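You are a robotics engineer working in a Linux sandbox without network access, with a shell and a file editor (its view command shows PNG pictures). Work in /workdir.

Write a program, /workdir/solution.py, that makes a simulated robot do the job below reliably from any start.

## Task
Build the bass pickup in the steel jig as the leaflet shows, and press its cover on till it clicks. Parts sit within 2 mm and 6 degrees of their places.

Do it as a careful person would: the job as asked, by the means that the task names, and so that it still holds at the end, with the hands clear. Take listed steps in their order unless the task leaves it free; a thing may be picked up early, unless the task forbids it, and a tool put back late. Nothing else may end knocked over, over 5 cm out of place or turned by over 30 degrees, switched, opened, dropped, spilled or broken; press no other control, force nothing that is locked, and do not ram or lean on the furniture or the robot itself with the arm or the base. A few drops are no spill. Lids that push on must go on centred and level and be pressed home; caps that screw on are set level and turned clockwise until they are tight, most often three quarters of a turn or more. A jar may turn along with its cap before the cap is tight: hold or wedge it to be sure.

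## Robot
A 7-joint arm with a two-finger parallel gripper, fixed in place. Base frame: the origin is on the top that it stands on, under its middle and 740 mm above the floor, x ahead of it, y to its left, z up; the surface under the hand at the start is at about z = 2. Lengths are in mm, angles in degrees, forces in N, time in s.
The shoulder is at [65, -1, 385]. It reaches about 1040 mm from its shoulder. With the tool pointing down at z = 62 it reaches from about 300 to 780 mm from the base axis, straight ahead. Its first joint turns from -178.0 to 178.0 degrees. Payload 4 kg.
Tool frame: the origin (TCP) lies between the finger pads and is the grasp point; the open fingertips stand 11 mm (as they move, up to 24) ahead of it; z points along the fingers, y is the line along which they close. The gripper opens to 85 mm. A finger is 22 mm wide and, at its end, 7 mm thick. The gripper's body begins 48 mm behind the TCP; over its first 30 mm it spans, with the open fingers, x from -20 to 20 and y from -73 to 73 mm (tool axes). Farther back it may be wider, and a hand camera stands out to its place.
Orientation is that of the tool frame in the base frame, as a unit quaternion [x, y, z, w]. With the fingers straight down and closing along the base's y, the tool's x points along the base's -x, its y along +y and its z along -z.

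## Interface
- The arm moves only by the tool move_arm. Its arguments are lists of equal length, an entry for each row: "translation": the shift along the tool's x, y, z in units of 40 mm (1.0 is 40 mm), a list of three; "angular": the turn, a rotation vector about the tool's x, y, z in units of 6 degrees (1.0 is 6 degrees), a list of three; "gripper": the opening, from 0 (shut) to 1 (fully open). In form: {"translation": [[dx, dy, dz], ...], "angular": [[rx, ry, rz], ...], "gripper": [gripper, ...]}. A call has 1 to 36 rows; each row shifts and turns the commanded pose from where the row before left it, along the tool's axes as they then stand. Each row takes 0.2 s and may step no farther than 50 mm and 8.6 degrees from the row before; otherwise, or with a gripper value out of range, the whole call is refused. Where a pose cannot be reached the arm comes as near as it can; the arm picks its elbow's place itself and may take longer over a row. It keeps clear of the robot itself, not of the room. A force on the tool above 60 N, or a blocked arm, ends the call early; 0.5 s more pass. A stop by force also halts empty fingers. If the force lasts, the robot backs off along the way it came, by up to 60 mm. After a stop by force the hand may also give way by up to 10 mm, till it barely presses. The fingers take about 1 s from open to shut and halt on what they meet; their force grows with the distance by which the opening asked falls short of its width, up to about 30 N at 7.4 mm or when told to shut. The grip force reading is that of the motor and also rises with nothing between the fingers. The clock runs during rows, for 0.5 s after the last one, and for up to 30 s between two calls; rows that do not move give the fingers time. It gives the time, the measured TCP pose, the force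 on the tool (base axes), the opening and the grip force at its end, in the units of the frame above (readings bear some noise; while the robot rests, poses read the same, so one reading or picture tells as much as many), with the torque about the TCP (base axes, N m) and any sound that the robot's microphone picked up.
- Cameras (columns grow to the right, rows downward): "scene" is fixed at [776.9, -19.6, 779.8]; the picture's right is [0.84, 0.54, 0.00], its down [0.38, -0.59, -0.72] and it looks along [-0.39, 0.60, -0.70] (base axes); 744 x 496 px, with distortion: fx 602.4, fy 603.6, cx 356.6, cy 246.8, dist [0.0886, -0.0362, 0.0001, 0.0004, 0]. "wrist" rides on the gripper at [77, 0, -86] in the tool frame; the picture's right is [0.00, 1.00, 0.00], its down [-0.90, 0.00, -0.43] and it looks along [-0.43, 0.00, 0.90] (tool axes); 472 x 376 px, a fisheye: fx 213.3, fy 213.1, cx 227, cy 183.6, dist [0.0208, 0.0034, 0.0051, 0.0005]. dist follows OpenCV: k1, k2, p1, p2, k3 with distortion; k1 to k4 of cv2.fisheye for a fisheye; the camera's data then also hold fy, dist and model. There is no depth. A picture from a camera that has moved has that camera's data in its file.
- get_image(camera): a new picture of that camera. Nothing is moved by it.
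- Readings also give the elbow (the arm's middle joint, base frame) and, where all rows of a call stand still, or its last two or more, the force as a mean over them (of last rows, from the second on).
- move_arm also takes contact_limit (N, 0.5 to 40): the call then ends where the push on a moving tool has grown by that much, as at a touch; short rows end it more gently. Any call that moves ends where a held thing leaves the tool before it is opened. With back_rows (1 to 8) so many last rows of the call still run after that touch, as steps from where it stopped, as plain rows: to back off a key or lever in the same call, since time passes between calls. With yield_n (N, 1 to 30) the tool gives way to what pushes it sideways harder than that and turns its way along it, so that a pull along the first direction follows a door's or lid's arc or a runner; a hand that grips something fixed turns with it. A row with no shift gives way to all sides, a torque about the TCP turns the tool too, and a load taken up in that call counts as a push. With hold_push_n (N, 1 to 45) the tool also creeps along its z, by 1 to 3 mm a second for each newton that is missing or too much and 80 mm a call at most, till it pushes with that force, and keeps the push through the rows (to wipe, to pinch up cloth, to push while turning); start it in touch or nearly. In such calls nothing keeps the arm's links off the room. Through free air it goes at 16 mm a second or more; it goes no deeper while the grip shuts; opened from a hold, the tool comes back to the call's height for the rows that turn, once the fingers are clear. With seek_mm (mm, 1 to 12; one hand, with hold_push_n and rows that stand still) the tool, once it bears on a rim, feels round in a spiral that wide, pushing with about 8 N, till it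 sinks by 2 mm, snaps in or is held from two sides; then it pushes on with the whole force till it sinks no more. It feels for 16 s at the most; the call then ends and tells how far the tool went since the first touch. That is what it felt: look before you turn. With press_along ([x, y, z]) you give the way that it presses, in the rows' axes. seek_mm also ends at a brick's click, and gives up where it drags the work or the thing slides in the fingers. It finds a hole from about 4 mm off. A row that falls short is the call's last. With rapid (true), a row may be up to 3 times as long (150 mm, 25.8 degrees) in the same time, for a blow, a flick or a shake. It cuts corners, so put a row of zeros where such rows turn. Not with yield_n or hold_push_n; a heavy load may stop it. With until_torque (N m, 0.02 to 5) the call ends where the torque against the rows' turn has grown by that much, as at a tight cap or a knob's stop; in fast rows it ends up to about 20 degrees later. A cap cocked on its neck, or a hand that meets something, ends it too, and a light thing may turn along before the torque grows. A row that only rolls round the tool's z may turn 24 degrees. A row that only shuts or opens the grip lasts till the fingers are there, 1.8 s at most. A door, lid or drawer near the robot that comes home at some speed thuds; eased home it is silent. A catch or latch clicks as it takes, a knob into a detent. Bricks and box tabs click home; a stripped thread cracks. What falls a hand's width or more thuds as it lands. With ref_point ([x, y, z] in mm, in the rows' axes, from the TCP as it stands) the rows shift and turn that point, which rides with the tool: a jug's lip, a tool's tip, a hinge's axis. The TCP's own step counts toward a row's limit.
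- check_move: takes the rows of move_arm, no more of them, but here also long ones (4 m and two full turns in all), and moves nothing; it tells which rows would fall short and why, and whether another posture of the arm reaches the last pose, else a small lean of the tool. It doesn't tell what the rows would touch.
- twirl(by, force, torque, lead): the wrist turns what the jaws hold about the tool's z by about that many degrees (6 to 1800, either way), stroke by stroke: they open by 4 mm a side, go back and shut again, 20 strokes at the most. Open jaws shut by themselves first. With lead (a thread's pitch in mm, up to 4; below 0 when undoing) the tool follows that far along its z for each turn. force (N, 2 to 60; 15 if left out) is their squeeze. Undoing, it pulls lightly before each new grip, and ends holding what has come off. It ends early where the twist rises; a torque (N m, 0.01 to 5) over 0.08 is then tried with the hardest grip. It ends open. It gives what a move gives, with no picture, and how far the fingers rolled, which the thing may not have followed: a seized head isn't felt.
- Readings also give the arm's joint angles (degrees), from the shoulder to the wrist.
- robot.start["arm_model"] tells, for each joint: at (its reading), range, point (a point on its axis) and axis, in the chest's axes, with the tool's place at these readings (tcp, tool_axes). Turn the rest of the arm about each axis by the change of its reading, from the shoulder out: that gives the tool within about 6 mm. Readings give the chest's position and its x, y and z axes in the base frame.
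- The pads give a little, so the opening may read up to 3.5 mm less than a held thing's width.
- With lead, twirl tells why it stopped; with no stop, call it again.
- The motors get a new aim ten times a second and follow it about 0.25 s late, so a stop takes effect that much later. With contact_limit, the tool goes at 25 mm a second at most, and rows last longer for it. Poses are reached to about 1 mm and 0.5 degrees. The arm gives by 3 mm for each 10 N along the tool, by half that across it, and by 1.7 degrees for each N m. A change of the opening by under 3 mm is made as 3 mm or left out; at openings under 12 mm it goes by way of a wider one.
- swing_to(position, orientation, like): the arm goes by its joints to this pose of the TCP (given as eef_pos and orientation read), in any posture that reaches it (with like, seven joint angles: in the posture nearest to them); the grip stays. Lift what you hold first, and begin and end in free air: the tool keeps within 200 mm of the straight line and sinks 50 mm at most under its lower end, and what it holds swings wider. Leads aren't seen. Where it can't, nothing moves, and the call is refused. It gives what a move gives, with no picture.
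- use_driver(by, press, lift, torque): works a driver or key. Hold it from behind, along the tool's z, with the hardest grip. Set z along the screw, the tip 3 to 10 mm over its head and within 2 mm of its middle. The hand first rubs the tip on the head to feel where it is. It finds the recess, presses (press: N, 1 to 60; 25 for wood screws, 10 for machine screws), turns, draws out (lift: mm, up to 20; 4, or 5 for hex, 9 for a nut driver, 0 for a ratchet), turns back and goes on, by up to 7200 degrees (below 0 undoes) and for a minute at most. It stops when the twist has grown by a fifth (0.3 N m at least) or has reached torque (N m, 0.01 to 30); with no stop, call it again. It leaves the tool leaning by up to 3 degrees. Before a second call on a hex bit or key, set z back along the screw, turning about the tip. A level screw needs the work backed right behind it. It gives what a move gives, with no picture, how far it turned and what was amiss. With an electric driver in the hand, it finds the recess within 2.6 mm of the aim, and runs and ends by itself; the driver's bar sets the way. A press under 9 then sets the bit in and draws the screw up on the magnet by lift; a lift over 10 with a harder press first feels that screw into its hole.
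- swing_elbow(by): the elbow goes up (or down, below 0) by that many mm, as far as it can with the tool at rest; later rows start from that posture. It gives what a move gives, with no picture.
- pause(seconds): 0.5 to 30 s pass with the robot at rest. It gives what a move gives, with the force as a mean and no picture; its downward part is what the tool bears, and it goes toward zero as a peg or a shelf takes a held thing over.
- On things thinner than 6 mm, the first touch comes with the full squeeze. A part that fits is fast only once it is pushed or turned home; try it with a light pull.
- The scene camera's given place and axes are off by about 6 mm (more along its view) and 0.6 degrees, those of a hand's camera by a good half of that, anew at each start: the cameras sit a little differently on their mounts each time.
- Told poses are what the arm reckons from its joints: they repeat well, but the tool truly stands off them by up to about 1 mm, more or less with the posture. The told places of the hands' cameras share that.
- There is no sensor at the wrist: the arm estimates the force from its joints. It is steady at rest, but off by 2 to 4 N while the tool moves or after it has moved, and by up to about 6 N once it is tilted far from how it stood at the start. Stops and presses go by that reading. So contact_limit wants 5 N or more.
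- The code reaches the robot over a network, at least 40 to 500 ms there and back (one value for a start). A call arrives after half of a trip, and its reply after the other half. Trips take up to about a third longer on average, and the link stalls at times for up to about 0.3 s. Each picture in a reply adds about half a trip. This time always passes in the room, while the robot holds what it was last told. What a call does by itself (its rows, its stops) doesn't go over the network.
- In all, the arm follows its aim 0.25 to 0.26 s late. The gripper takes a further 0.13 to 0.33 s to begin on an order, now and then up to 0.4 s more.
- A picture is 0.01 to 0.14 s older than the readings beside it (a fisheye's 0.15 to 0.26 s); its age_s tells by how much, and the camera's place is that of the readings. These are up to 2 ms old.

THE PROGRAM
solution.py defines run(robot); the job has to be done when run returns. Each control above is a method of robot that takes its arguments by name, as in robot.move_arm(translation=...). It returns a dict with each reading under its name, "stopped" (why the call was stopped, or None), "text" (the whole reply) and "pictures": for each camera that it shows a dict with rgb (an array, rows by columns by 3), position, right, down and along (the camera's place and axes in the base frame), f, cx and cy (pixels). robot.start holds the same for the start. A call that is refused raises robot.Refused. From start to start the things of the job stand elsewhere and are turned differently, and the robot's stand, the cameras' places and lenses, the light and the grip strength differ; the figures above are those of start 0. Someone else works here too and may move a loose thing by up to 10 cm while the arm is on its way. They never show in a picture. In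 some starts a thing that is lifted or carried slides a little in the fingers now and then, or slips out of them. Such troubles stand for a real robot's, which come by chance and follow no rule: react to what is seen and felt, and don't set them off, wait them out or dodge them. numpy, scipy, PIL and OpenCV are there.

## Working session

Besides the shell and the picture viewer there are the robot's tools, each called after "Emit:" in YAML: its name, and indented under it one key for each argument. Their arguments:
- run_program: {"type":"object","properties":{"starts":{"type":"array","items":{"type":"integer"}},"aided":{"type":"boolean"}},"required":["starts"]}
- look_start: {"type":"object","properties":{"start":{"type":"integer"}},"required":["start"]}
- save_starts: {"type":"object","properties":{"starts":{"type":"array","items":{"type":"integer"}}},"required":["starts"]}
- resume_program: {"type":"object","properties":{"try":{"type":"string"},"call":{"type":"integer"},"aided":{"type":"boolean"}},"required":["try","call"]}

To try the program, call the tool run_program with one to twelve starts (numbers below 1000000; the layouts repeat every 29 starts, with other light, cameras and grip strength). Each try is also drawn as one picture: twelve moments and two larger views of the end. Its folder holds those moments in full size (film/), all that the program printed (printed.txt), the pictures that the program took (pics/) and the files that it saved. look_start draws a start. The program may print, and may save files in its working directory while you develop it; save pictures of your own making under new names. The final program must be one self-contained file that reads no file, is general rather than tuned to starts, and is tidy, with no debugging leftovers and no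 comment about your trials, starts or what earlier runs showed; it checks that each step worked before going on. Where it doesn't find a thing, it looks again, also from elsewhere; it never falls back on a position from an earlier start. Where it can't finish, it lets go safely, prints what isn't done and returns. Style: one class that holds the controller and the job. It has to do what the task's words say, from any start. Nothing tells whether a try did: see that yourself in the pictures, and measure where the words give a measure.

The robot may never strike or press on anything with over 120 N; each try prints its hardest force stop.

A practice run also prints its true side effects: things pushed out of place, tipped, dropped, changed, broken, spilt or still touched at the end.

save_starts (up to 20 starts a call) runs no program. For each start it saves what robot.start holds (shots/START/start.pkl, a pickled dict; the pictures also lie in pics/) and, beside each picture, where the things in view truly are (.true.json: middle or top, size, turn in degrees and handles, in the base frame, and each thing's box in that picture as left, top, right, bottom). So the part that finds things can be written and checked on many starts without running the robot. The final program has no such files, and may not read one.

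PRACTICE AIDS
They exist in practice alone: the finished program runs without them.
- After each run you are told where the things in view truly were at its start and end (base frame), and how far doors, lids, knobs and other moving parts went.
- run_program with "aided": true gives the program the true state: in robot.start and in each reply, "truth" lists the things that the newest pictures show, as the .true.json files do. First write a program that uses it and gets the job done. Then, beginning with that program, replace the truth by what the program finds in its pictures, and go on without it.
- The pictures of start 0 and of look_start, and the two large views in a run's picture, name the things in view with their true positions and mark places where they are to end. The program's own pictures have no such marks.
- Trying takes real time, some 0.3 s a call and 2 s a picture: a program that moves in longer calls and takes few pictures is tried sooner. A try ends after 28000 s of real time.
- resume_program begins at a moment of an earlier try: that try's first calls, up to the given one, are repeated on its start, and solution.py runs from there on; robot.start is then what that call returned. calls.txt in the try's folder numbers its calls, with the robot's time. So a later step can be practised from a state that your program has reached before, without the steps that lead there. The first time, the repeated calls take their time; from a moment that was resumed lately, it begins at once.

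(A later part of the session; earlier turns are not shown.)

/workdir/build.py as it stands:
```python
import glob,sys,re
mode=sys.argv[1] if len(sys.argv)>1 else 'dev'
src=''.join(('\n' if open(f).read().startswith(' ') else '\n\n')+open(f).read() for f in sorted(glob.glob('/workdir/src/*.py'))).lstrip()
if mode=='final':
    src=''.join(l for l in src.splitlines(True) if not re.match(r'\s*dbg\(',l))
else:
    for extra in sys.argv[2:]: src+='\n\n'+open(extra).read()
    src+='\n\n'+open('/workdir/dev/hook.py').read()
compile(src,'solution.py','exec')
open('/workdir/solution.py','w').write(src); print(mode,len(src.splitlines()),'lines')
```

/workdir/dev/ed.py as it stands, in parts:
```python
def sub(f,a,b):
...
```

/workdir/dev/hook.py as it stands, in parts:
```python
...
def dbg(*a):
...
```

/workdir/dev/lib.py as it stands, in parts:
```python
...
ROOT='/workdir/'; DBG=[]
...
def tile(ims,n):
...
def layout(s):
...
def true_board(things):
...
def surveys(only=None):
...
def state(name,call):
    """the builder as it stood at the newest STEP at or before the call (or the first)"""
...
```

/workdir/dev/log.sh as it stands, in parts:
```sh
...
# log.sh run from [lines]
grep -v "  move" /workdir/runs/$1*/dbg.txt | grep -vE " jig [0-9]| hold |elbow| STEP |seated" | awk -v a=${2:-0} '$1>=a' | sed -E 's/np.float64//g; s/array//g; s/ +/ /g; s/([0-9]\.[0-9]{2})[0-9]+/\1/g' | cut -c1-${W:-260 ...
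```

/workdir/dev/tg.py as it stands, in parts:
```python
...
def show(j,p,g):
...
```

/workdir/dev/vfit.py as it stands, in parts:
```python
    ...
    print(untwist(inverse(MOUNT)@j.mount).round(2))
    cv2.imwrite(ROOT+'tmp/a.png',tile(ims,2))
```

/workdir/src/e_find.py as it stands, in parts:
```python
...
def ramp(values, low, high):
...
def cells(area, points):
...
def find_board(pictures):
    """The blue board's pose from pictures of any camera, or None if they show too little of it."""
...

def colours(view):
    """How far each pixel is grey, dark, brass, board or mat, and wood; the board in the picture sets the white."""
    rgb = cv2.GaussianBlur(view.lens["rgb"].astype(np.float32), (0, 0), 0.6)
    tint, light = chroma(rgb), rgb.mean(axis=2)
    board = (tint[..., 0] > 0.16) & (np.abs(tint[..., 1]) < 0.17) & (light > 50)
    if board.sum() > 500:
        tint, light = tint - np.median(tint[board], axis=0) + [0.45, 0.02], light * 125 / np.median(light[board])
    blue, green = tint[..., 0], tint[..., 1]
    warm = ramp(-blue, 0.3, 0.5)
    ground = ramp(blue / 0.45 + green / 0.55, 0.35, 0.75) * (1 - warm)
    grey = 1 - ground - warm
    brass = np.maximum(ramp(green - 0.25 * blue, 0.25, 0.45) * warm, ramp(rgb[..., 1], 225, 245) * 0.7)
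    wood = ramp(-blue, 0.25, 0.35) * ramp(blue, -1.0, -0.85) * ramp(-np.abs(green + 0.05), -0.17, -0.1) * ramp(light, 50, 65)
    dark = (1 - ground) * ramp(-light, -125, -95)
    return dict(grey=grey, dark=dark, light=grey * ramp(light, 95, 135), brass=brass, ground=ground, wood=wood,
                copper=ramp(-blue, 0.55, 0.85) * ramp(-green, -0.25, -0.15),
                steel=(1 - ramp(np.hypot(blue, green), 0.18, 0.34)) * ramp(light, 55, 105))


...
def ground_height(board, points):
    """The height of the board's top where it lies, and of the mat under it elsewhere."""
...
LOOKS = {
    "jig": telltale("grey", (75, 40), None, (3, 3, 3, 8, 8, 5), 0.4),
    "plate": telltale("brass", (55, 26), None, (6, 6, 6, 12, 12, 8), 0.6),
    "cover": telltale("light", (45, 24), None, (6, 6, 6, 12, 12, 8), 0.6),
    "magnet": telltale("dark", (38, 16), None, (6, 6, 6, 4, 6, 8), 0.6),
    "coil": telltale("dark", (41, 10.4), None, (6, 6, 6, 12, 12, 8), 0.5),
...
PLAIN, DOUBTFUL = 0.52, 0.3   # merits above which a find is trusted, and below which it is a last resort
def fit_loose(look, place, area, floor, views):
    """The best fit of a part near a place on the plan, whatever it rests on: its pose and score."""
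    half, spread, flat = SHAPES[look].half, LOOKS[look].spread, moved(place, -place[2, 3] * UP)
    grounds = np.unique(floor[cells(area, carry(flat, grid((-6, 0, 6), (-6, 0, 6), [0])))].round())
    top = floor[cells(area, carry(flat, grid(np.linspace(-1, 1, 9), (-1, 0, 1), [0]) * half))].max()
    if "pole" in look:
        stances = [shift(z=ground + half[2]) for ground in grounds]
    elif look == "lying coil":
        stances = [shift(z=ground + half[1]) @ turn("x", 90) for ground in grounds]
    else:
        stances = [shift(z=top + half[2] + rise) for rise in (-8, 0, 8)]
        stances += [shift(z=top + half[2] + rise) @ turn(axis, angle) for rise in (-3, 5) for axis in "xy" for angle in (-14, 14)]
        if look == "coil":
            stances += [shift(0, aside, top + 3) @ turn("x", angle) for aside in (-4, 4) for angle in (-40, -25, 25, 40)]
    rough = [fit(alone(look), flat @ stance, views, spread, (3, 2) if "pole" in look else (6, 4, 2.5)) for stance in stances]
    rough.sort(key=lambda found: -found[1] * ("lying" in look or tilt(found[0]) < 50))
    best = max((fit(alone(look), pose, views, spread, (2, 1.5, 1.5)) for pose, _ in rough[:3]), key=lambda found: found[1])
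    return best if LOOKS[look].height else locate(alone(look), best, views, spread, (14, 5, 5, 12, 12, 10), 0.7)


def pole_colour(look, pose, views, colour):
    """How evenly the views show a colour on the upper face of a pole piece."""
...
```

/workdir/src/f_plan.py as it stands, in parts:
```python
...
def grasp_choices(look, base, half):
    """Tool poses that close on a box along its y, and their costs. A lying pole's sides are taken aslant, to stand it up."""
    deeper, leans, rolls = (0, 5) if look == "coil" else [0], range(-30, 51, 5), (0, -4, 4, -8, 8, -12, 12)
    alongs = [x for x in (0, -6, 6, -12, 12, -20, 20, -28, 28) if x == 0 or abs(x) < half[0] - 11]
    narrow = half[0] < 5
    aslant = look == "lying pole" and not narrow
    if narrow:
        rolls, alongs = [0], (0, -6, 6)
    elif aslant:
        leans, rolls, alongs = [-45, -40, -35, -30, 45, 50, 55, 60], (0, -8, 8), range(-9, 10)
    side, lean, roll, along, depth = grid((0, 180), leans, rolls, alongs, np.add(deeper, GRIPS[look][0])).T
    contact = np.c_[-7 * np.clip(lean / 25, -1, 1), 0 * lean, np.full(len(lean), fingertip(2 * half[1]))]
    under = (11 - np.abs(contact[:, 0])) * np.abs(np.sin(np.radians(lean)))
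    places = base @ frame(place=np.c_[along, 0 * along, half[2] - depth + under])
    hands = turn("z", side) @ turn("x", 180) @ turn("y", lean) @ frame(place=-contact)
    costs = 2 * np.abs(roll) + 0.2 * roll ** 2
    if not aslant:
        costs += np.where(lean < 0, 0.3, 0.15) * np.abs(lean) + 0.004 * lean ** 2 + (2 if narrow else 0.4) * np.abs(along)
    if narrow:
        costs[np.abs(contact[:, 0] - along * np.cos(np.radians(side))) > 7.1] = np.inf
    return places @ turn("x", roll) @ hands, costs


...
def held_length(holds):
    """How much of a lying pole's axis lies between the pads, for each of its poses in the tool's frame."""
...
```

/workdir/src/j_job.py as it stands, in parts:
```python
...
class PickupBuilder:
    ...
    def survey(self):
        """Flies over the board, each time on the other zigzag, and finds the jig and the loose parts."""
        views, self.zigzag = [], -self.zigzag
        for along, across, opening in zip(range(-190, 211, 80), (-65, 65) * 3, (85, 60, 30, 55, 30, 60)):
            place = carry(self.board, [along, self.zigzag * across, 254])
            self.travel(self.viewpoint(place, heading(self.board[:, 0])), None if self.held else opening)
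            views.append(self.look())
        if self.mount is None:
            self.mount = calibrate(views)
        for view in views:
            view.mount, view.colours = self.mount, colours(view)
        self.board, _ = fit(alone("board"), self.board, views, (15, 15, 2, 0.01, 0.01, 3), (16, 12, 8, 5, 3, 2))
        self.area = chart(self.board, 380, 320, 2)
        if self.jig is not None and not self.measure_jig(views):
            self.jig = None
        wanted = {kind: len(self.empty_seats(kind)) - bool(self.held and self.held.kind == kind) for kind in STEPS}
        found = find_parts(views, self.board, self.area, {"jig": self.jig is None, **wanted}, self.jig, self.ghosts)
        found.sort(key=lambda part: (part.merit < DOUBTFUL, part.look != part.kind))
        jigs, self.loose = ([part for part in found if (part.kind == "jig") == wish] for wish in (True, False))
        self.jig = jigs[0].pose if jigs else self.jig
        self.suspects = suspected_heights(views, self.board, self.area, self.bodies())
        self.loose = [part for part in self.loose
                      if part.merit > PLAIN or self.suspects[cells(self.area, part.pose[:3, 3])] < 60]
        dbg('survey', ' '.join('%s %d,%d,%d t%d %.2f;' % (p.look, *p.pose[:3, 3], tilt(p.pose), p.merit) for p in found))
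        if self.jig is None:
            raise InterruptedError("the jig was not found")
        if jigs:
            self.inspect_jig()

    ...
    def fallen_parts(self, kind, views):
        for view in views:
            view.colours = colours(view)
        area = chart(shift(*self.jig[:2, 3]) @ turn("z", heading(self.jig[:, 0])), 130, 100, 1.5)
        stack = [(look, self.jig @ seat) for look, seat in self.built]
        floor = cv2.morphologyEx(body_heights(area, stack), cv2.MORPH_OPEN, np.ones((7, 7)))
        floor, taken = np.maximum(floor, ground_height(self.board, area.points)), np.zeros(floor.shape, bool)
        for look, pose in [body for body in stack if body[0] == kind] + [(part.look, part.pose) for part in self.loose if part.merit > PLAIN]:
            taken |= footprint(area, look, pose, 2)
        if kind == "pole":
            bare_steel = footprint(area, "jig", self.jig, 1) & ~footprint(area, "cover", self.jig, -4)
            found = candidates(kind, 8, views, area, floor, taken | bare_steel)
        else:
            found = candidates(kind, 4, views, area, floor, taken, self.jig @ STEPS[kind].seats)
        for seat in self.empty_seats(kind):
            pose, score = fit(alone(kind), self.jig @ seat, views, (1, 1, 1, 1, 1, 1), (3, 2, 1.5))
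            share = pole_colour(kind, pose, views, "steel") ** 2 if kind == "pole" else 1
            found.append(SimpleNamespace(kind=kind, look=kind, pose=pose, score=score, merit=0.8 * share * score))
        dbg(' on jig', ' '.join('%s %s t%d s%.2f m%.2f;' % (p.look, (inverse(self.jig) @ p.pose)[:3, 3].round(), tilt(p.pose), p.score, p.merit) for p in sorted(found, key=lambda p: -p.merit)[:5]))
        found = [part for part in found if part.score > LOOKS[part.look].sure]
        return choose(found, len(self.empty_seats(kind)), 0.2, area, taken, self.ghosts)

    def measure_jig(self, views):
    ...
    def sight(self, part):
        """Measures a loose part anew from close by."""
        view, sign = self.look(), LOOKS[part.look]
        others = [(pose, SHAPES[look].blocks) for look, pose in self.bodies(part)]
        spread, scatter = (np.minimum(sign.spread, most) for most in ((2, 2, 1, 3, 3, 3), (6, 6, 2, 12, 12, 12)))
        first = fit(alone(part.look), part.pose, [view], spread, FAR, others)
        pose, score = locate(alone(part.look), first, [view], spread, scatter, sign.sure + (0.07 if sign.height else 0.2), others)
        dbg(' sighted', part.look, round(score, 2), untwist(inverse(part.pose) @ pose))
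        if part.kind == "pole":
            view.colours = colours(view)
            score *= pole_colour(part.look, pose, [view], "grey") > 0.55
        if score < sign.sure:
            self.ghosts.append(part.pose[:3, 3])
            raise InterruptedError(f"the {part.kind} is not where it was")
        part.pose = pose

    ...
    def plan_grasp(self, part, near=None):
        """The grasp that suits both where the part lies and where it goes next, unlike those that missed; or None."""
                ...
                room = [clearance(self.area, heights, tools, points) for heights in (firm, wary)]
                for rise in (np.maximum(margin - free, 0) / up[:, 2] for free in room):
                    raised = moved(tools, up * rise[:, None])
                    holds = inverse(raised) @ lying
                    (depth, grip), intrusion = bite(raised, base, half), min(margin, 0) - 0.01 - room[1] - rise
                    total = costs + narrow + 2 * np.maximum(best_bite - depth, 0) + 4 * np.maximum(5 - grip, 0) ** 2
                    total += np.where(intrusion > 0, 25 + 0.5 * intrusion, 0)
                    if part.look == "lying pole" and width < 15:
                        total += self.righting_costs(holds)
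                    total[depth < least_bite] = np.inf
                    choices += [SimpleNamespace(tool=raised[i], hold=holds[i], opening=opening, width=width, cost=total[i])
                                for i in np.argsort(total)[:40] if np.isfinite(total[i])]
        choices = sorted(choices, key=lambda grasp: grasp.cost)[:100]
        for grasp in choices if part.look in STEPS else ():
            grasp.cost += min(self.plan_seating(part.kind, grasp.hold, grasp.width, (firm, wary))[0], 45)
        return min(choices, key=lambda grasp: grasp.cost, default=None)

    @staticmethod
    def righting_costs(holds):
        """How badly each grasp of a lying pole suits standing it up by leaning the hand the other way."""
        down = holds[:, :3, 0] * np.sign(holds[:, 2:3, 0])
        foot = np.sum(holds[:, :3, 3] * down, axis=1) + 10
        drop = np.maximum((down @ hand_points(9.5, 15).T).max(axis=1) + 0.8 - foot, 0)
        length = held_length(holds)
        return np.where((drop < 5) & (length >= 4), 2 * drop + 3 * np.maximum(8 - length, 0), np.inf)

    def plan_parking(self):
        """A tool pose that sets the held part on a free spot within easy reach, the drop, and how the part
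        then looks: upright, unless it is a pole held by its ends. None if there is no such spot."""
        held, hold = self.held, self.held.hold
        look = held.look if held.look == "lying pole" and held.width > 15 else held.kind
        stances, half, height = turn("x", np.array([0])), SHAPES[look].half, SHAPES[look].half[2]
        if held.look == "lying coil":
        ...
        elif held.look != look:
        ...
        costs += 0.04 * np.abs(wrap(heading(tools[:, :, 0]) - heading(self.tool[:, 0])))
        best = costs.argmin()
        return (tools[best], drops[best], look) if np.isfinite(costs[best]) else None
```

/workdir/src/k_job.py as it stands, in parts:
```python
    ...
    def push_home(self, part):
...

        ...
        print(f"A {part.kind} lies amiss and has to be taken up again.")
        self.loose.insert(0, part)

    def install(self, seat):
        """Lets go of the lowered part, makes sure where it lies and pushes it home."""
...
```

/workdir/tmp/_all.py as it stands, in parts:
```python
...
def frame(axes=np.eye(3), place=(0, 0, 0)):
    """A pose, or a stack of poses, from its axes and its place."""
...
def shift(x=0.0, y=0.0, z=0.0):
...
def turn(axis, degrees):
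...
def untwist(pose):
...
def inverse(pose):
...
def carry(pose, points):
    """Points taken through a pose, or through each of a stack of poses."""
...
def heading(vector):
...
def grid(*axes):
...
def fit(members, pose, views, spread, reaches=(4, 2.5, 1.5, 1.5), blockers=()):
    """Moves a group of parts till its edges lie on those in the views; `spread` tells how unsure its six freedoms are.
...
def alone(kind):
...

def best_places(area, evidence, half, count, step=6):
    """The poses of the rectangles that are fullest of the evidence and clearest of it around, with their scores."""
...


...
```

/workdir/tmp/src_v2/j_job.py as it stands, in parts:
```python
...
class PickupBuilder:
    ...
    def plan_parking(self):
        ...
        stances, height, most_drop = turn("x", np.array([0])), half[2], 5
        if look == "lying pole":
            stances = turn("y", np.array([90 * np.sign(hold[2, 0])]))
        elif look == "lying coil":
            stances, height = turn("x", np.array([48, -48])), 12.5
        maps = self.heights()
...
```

```bash
cd /workdir/dev && cat > /tmp/e.py <<'E'
import sys; sys.path.insert(0,'/workdir/dev')
from ed import *
sub('j_job.py','''        self.board, _ = fit(alone("board"), self.board, views, (15, 15, 2, 0.01, 0.01, 3), (16, 12, 8, 5, 3, 2))
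''','''        self.board = measure_board(views, self.board)
''')
sub('e_find.py','''def colours(view):''','''def measure_board(views, guess):
    """The board's pose in views from above, first by its colour and then by its edges."""
    rough = find_board([view.lens for view in views])
    return fit(alone("board"), guess if rough is None else rough, views, (15, 15, 2, 0.01, 0.01, 3), (12, 8, 5, 3, 2))[0]


def colours(view):''')
sub('e_find.py','''    if "pole" in look:
        stances = [shift(z=ground + half[2]) for ground in grounds]''','''
    def weighed(found):
        pose, score = found
        if "pole" not in look:
            return found
        misfit = np.abs(floor[cells(area, carry(pose, grid((-2, 2), (-2, 2), [0])))] + half[2] - pose[2, 3]).min()
        return pose, score * (1 - 0.7 * ramp(misfit, 2, 5))

    if "pole" in look:
        stances = [shift(z=ground + half[2]) for ground in grounds]''')
sub('e_find.py','''    best = max((fit(alone(look), pose, views, spread, (2, 1.5, 1.5)) for pose, _ in rough[:3]), key=lambda found: found[1])
''','''    fine = [weighed(fit(alone(look), pose, views, spread, (2, 1.5, 1.5))) for pose, _ in rough[:3]]
    best = max(fine, key=lambda found: found[1])
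''')
sub('j_job.py','''        found = [part for part in found if part.score > LOOKS[part.look].sure]
''','''        found = [part for part in found if part.score > LOOKS[part.look].sure
                 and np.all(np.abs(carry(inverse(self.jig), part.pose[:3, 3])[:2]) < (120, 90))]
''')
sub('k_job.py','''        self.loose.insert(0, part)

    def install''','''        self.loose.insert(0 if part.merit > DOUBTFUL else len(self.loose), part)

    def install''')
sub('j_job.py','''            score *= pole_colour(part.look, pose, [view], "grey") > 0.55
''','''            score *= pole_colour(part.look, pose, [view], "grey") > 0.55
            score -= 0.02 * np.linalg.norm((pose - part.pose)[:3, 3])
''')
sub('f_plan.py','[-45, -40, -35, -30, 45, 50, 55, 60]','[-45, -40, -35, -30, -15, 0, 15, 30, 45, 50, 55, 60]')
sub('j_job.py','''total += self.righting_costs(holds)''','''total += np.minimum(self.righting_costs(holds), 110 - 3 * held_length(holds))''')
sub('j_job.py','''        then looks: upright, unless it is a pole held by its ends. None if there is no such spot."""
        held, hold = self.held, self.held.hold
        look = held.look if held.look == "lying pole" and held.width > 15 else held.kind
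''','''        then looks. None if there is no such spot.

        A lying pole that this grasp can't stand up is laid across the arm's reach, where the hand can lean.
        """
        held, hold, look = self.held, self.held.hold, self.held.kind
        if held.look == "lying pole" and (held.width > 15 or not held.rights):
            look = held.look
''')
sub('j_job.py','''        best = costs.argmin()
        return (tools[best]''','''        if look == "lying pole":
            costs += 40 * np.abs(np.cos(np.radians(heading((tools @ hold)[:, :, 0]) - heading(tools[:, :, 3]))))
        best = costs.argmin()
        return (tools[best]''')
E
python /tmp/e.py; python - <<'E'
import sys; sys.path.insert(0,'/workdir/dev')
from ed import *
sub('j_job.py','(held.width > 15 or not held.rights)','(held.width > 15 or np.isinf(self.righting_costs(hold[None], 2)[0]))')
sub('j_job.py','''    def righting_costs(holds):''','''    def righting_costs(holds, leeway=0):''')
sub('j_job.py','''np.where((drop < 5) & (length >= 4),''','''np.where((drop < 5 + leeway) & (length >= 4 - leeway),''')
E
cat > /tmp/t.py <<'E'
import sys; sys.path.insert(0,'/workdir/dev')
from tg import *
import time
np.set_printoptions(precision=1)
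j=state('025_start129',264); p=j.loose[0]; j.board=true_board(layout(129)); j.suspects*=0
def tr(j,p):
    g=j.plan_grasp(p); s=show(j,p,g)
    if g is None: return s
    j.held=SimpleNamespace(kind='pole',look=p.look,hold=g.hold,width=g.width); keep=j.loose; j.loose=[]; pl=j.plan_parking(); j.held=None; j.loose=keep
    return s[11:45]+' -> '+(pl[2]+' %.1f'%pl[1] if pl else 'NOPARK')
print(tr(j,p))
j.jig=None; j.board=shift(2000,0,6)@j.board*0+j.board
for r in (380,480,560,640,720,800):
    for a in (0,30,60,90):
        b=68; c=np.array([60+r*np.cos(np.radians(b)),r*np.sin(np.radians(b)),0]); c[2]=ground_height(j.board,c)+4.75
        q=SimpleNamespace(kind='pole',look='lying pole',pose=frame(place=c)@turn('z',b+a),merit=1); j.loose=[q]
        print(r,a,tr(j,q))
E
python /tmp/t.py; cat > /tmp/t2.py <<'E'
import sys; sys.path.insert(0,'/workdir/dev')
from lib import *
import time
E=[];R=[]
for s,vs in surveys():
    B=true_board(layout(s)); t=time.time(); r=find_board([v.lens for v in vs]); b=measure_board(vs,B)
    e=untwist(inverse(B)@b)[[0,1,2,5]]; E.append(e); R.append(untwist(inverse(B)@r)[[0,1,5]])
    if np.abs(e).max()>2.5: print(s,e.round(1),R[-1].round())
print(len(E),np.abs(E).max(0).round(1),np.abs(R).max(0).round(1),time.time()-t)
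E
python /tmp/t2.py
```

```text
c53 seat-1 lean0/0 roll0 along-1 b -> lying pole 0.0
380 0 c5 seat-1 lean35/-35 roll0 along1  -> pole 1.5
380 30 c5 seat-1 lean35/-35 roll0 along1  -> pole 1.5
380 60 c6 seat-1 lean35/-35 roll0 along1  -> pole 1.5
380 90 c5 seat-1 lean35/-35 roll0 along1  -> pole 1.5
480 0 c5 seat-1 lean35/-35 roll0 along1  -> pole 1.5
480 30 c5 seat-1 lean35/-35 roll0 along1  -> pole 1.5
480 60 c6 seat-1 lean35/-35 roll0 along1  -> pole 1.5
480 90 c6 seat-1 lean35/-35 roll0 along1  -> pole 1.5
560 0 c53 seat-1 lean0/0 roll0 along1 bi -> lying pole 0.0
560 30 c12 seat-1 lean30/-30 roll0 along- -> pole 2.4
560 60 c6 seat-1 lean35/-35 roll0 along1  -> pole 1.5
560 90 c6 seat-1 lean35/-35 roll0 along-1 -> pole 1.5
640 0 c53 seat-1 lean0/0 roll0 along1 bi -> lying pole 0.0
640 30 c18 seat-1 lean30/-30 roll0 along0 -> pole 2.4
640 60 c7 seat-1 lean35/-35 roll0 along-1 -> pole 1.5
640 90 c7 seat-1 lean35/-35 roll0 along-1 -> pole 1.5
720 0 c67 seat-1 lean0/0 roll0 along-3 b -> lying pole 0.0
720 30 c13 seat-1 lean35/-35 roll0 along- -> pole 1.5
720 60 c7 seat-1 lean35/-35 roll0 along-1 -> pole 1.5
720 90 c61 seat-1 lean5/5 roll0 along-1 b -> lying pole 0.0
800 0 c77 seat-1 lean15/15 roll0 along1  -> lying pole 0.0
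800 30 c9 seat-1 lean45/-45 roll0 along-1 -> pole 0.5
800 60 c68 seat-1 lean25/25 roll0 along-5 -> lying pole 0.0
800 90 c65 seat-1 lean20/20 roll0 along-4 -> lying pole 0.0Traceback (most recent call last):
  File "/tmp/t2.py", line 7, in <module>
    e=untwist(inverse(B)@b)[[0,1,2,5]]; E.append(e); R.append(untwist(inverse(B)@r)[[0,1,5]])
                                                                      ~~~~~~~~~~^~
ValueError: matmul: Input operand 1 does not have enough dimensions (has 0, gufunc core with signature (n?,k),(k,m?)->(n?,m?) requires 1)
```

```bash
cd /workdir/dev && cat > /tmp/t2.py <<'E'
import sys; sys.path.insert(0,'/workdir/dev')
from lib import *
import time,lib
E=[];R=[];S=[]; G=find_board.__globals__; bp=G['best_places']; ev={}
def spy(area,e,*a,**k):
    o=bp(area,e,*a,**k); S.append(o[0][1]); ev['e']=e; return o
G['best_places']=spy; ims=[]
for s,vs in surveys():
    B=true_board(layout(s)); t=time.time(); r=find_board([v.lens for v in vs])
    if r is None or S[-1]<0.6:
        print(s,'score',S[-1]); ims+=[cv2.resize((ev['e'][110:230,110:230]*255).astype(np.uint8),(376,376))[...,None].repeat(3,2),vs[2].lens['rgb'][...,::-1]]
    if r is None: continue
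    b=fit(alone("board"), r, vs, (15, 15, 2, 0.01, 0.01, 3), (12, 8, 5, 3, 2))[0]
    e=untwist(inverse(B)@b)[[0,1,2,5]]; E.append(e); R.append(untwist(inverse(B)@r)[[0,1,5]])
    if np.abs(e).max()>2.5: print(s,e.round(1),R[-1].round())
print(len(E),np.abs(E).max(0).round(1),np.abs(R).max(0).round(1),time.time()-t,np.sort(S)[:12].round(2))
if ims: cv2.imwrite(ROOT+'tmp/a.png',tile(ims[:12],4))
E
python /tmp/t2.py
```

```text
44 score 0.2681747078895569
76 score 0.37440478801727295
71 [2.  1.4 1.6 0.2] [12. 11.  0.] 0.31828904151916504 [0.27 0.37 0.73 0.74 0.75 0.75 0.75 0.75 0.75 0.75 0.75 0.76]
```

View /workdir/tmp/a.png

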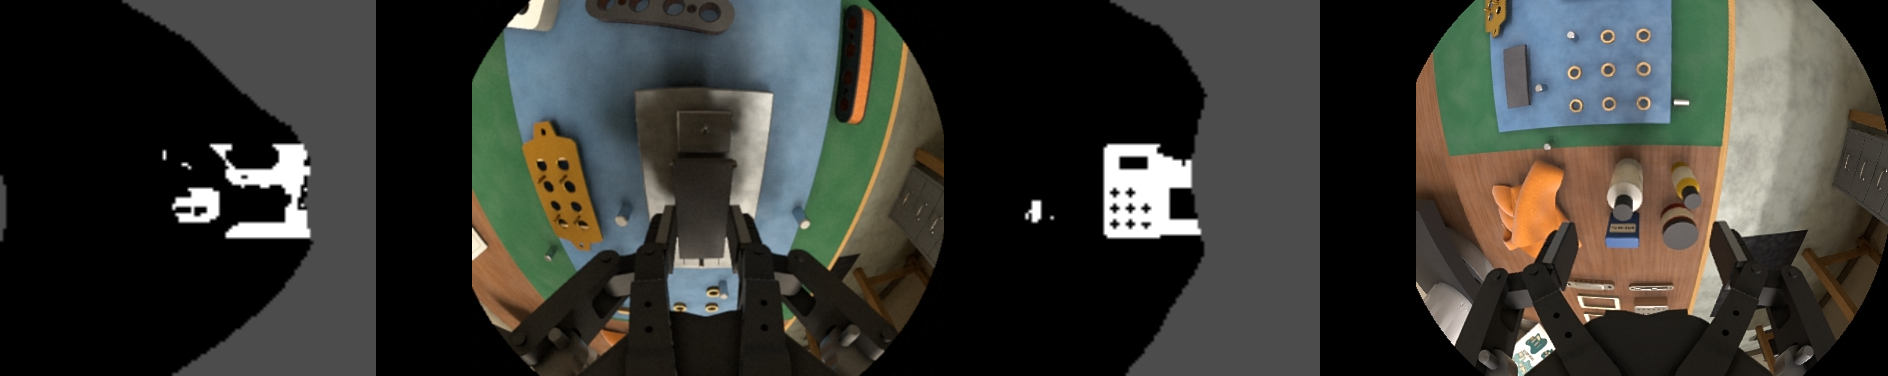

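```bash
cd /workdir && grep -v "  move" runs/025_start148/dbg.txt | grep -vE "pole|felt" | sed -E 's/np.float64//g; s/array//g; s/ +/ /g; s/([0-9]\.[0-9]{2})[0-9]+/\1/g' | cut -c1-200 | awk '($1>=45 && $1<=135) || $1>=268' | head -75; n=$(grep -n SETBACK runs/025_start130/dbg.txt | head -1 | cut -d: -f1); sed -n "$((n-6)),$((n+0))p" runs/025_start130/dbg.txt | cut -c1-330
```

```text
46 sighted plate 0.4 [ 7.95 9.19 0.57 -4.86 2.69 0.76]
46 SETBACK the plate is not where it was
65 jig 0.79 [-0.08 0.14 -0.18 -0. 0.03 -0.12]
74 jig 0.8 [-0.14 -0.09 -0. 0.02 -0.06 -0. ]
74 on jig plate [-92. -80. -3.] t4 s0.90 m0.47; plate [ 5. -10. 11.] t4 s0.27 m0.16; plate [-0. 0. 13.] t1 s0.15 m0.12; plate [-121. -65. 12.] t21 s0.27 m0.12; plate [ -65. -106. -6.] t13 s0.19 m0.08;
74 STEP plate 1 172.3
77 sighted plate 0.91 [-0.05 -0.07 0.16 0.51 0.23 0.19]
77 grasp [ 0. 0. -25.31 0. -0. 60.39] 59.70 22
84 hold 0.83 [ 0.19 0.01 -0.09 0.58 0.4 0.49]
84 jig 0.74 [-0.09 -1.5 0.13 0.04 -0.04 -0.01]
87 hold 0.82 [ 0.29 0.03 -0.33 -0.27 -0.08 -0.32]
87 seat plate drop 0.0 gap 0.2 [ 0.15 0.89 0.06 0.43 -0.13 0.15]
91 jig 0.54 [-0.08 0.45 -0.06 0.05 -0.05 -0.25]
91 seated 0.84 [ 0.19 0.52 0.05 -0.01 -0. 0.13]
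92 STEP coil 2 210.7
95 sighted coil 0.8 [ 0.15 -0.11 -0.17 -0.6 -0.73 -0.11]
95 grasp [ 0. -0. -24.89 -0. 0. -180. ] 33.8 2
102 hold 0.7 [-0.16 -0. 0.26 0.45 -0.01 -0.37]
102 jig 0.71 [-0.18 0.52 0.19 0.06 0.01 0.16]
105 hold 0.71 [ 0.23 -0.05 -0.38 -0.02 0.22 -0.07]
105 seat coil drop 0.0 gap 0.1 [-0.12 0.5 0.02 0.24 -0.05 0.1 ]
109 jig 0.69 [-0.14 0.32 0.02 0.05 0. 0.07]
109 seated 0.6 [ 0.35 -0.03 -0.04 0. -0.01 -0.11]
110 STEP coil 1 243.2
113 sighted coil 0.82 [-0.39 -0.15 -0.09 -0.15 -0.02 -0.22]
113 grasp [ 0. 0. -24.89 -0. 0. -180. ] 33.8 13
120 hold 0.7 [ 0.01 -0.07 -0.01 0.23 -0.25 0.08]
120 jig 0.72 [-0.34 0.06 -0.22 0.02 -0.01 0.07]
123 hold 0.71 [ 0.4 0.07 -0.62 -0.27 0.79 0.08]
123 seat coil drop 5.6 gap 6.3 [-0.6 -0.02 5.58 0.23 1.02 -0.23]
127 jig 0.6 [ 0.09 -0.24 -0.06 0.11 -0.02 -0.13]
127 seated 0.51 [ 0.45 -0.48 0.02 0. -0. -0.26]
131 grasp [ 0.37 1.38 -27.64 6.54 -8.53 74.8 ] 22.5 12
270 jig 0.51 [ 0.53 0.74 0.38 0.23 -0.11 -0.33]
270 survey 
270 STEP cover 1 550.4
273 hold 0.86 [-0.08 0.03 0.12 0.13 -0.15 0.03]
273 jig 0.42 [-0.91 -0.38 0.98 0.02 0.09 -0.26]
276 hold 0.91 [ 0.05 0.01 -0.06 -0.01 0.08 0. ]
276 seat cover drop 0.0 gap 11.1 [ 0.36 0.58 11.01 -0.28 -0.06 0.05]
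279 hold 0.86 [-0.01 0.01 0.04 0.07 -0.01 0. ]
279 jig 0.56 [-0.89 0.37 0.44 0.01 0.03 0.17]
282 hold 0.91 [ 0.01 0. -0.05 -0.05 0.01 0.03]
282 seat cover drop 0.0 gap 11.7 [-0.14 0.2 11.57 0.3 -0.17 -0.16]
285 hold 0.86 [-0.04 0.01 0.09 0.09 -0.05 -0.04]
285 jig 0.56 [-0.27 -0.18 0.16 -0. -0. -0.08]
288 hold 0.91 [ 0.02 0.01 -0.04 -0.06 0.05 0.04]
288 seat cover drop 0.0 gap 11.7 [ 0.57 0.48 11.52 -0.05 0.17 -0.11]
291 hold 0.86 [-0.05 0. 0.05 0.02 -0.1 -0. ]
291 jig 0.58 [-0.02 0.25 0.08 0.01 0. 0.13]
294 hold 0.92 [ 0.07 0.01 -0.07 -0.02 0.13 0.01]
294 seat cover drop 0.0 gap 11.6 [-1.94 -0.25 11.45 -0.06 0.19 -0.24]
297 hold 0.86 [-0.06 0. 0.06 0.05 -0.12 -0.02]
297 jig 0.59 [ 0.07 -0.05 0.05 -0. -0. 0.02]
300 hold 0.9 [ 0.04 -0. -0.04 -0.05 0.11 0.05]
300 seat cover drop 0.0 gap 11.5 [-0.45 1.22 11.38 0.03 0.1 -0.26]
303 hold 0.86 [-0.02 0.01 0.02 -0.06 -0.07 0.01]
303 jig 0.58 [ 0.15 -0.06 0.09 0.01 -0. -0.06]
306 hold 0.91 [ 0.04 0. -0.07 0.05 0.04 -0.01]
306 seat cover drop 0.0 gap 11.1 [-0.6 -0.87 11.11 -0.21 -0.05 -0.26]
307 park [250.25 422.9 27.2 ] (([-31.03, 0.76, 0. ]), (89.65)) 0.0
311 SETBACK the cover would not go in
330 jig 0.61 [ 1.76 0.14 -1.46 0.16 -0.12 0.13]
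330 survey cover 249,431,9 t0 0.64;
330 STEP cover 1 641.9
333 sighted cover 0.93 [-0.07 0.06 -0. -0.05 0.4 -0.14]
333 grasp [ 0.44 0. -19.88 -0. -5. -0. ] 61.6 4
340 hold 0.74 [-0.47 -0.07 -0.12 -0.07 -0.58 -0.04]
340 jig 0.69 [0.45 0.27 0.23 0.01 0.02 0.02]
343 hold 0.57 [-0.46 0.34 -0.44 0.16 1.27 -0.39]
343 seat cover drop 0.0 gap 2.1 [ 0.26 0.04 1.18 -0.32 1.13 0.65]
347 jig 0.41 [-0.02 -0.72 0.05 -0.01 -0.07 -0.07]
347 seated 0.72 [-0.5 0.15 0.42 -0.13 0.01 0.3 ]
199   move 3 [278.78 187.73  47.19] [-0.24  0.72  0.24  0.06  0.11 -0.08] [ 49  56 -10 113  36  43  -1] 372.4 22.7 [0.3, 0.5, 0.0]   
200   move 7 [278.78 187.73  30.69] [-0.47  0.32 -0.55  0.06  0.11 -0.08] [ 49  58 -10 112  37  42  -2] 374.5 22.7 [-0.1, 1.2, 0.2]   
201   move 1 [278.88 187.69  30.9 ] [-0.38  0.22 -0.47  0.04  0.07 -0.06] [ 49  58 -10 112  37  42  -2] 376.0 9.1 [0.0, 1.0, 0.4]   
202   move 4 [278.94 187.66  56.08] [ 0.4   0.45 -0.59  0.03  0.05 -0.04] [ 49  54 -11 113  36  44  -1] 377.5 9.1 [-1.8, -0.8, -2.4]   
202  park [265.08 265.33  30.47] (array([ -0.08, -60.  ,   0.  ]), np.float64(-0.0772959206943305)) 1.495826507666105
203   move 19 [265.08 265.33  51.97] [ 17.    11.83  -5.61  -2.75 -10.97 -17.77] [  52   92  -58  132  100  117 -175] 385.0 9.1 [0.7, -1.0, -2.3]   
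203 SETBACK a pose was out of reach
```

```bash
cd /workdir && python build.py dev && cat > dev/sum.sh <<'E'
#!/bin/bash
# sum.sh run : setbacks with the lines before them
for d in /workdir/runs/$1_*; do echo "== $(basename $d)"; grep -v "  move" $d/dbg.txt | grep -B${2:-2} SETBACK | sed -E 's/np.float64//g; s/array//g; s/ +/ /g; s/([0-9]\.[0-9]{2})[0-9]+/\1/g' | cut -c1-${W:-170} | head -${3:-20}; done
E
chmod +x dev/sum.sh
```

```text
dev 1489 lines
```

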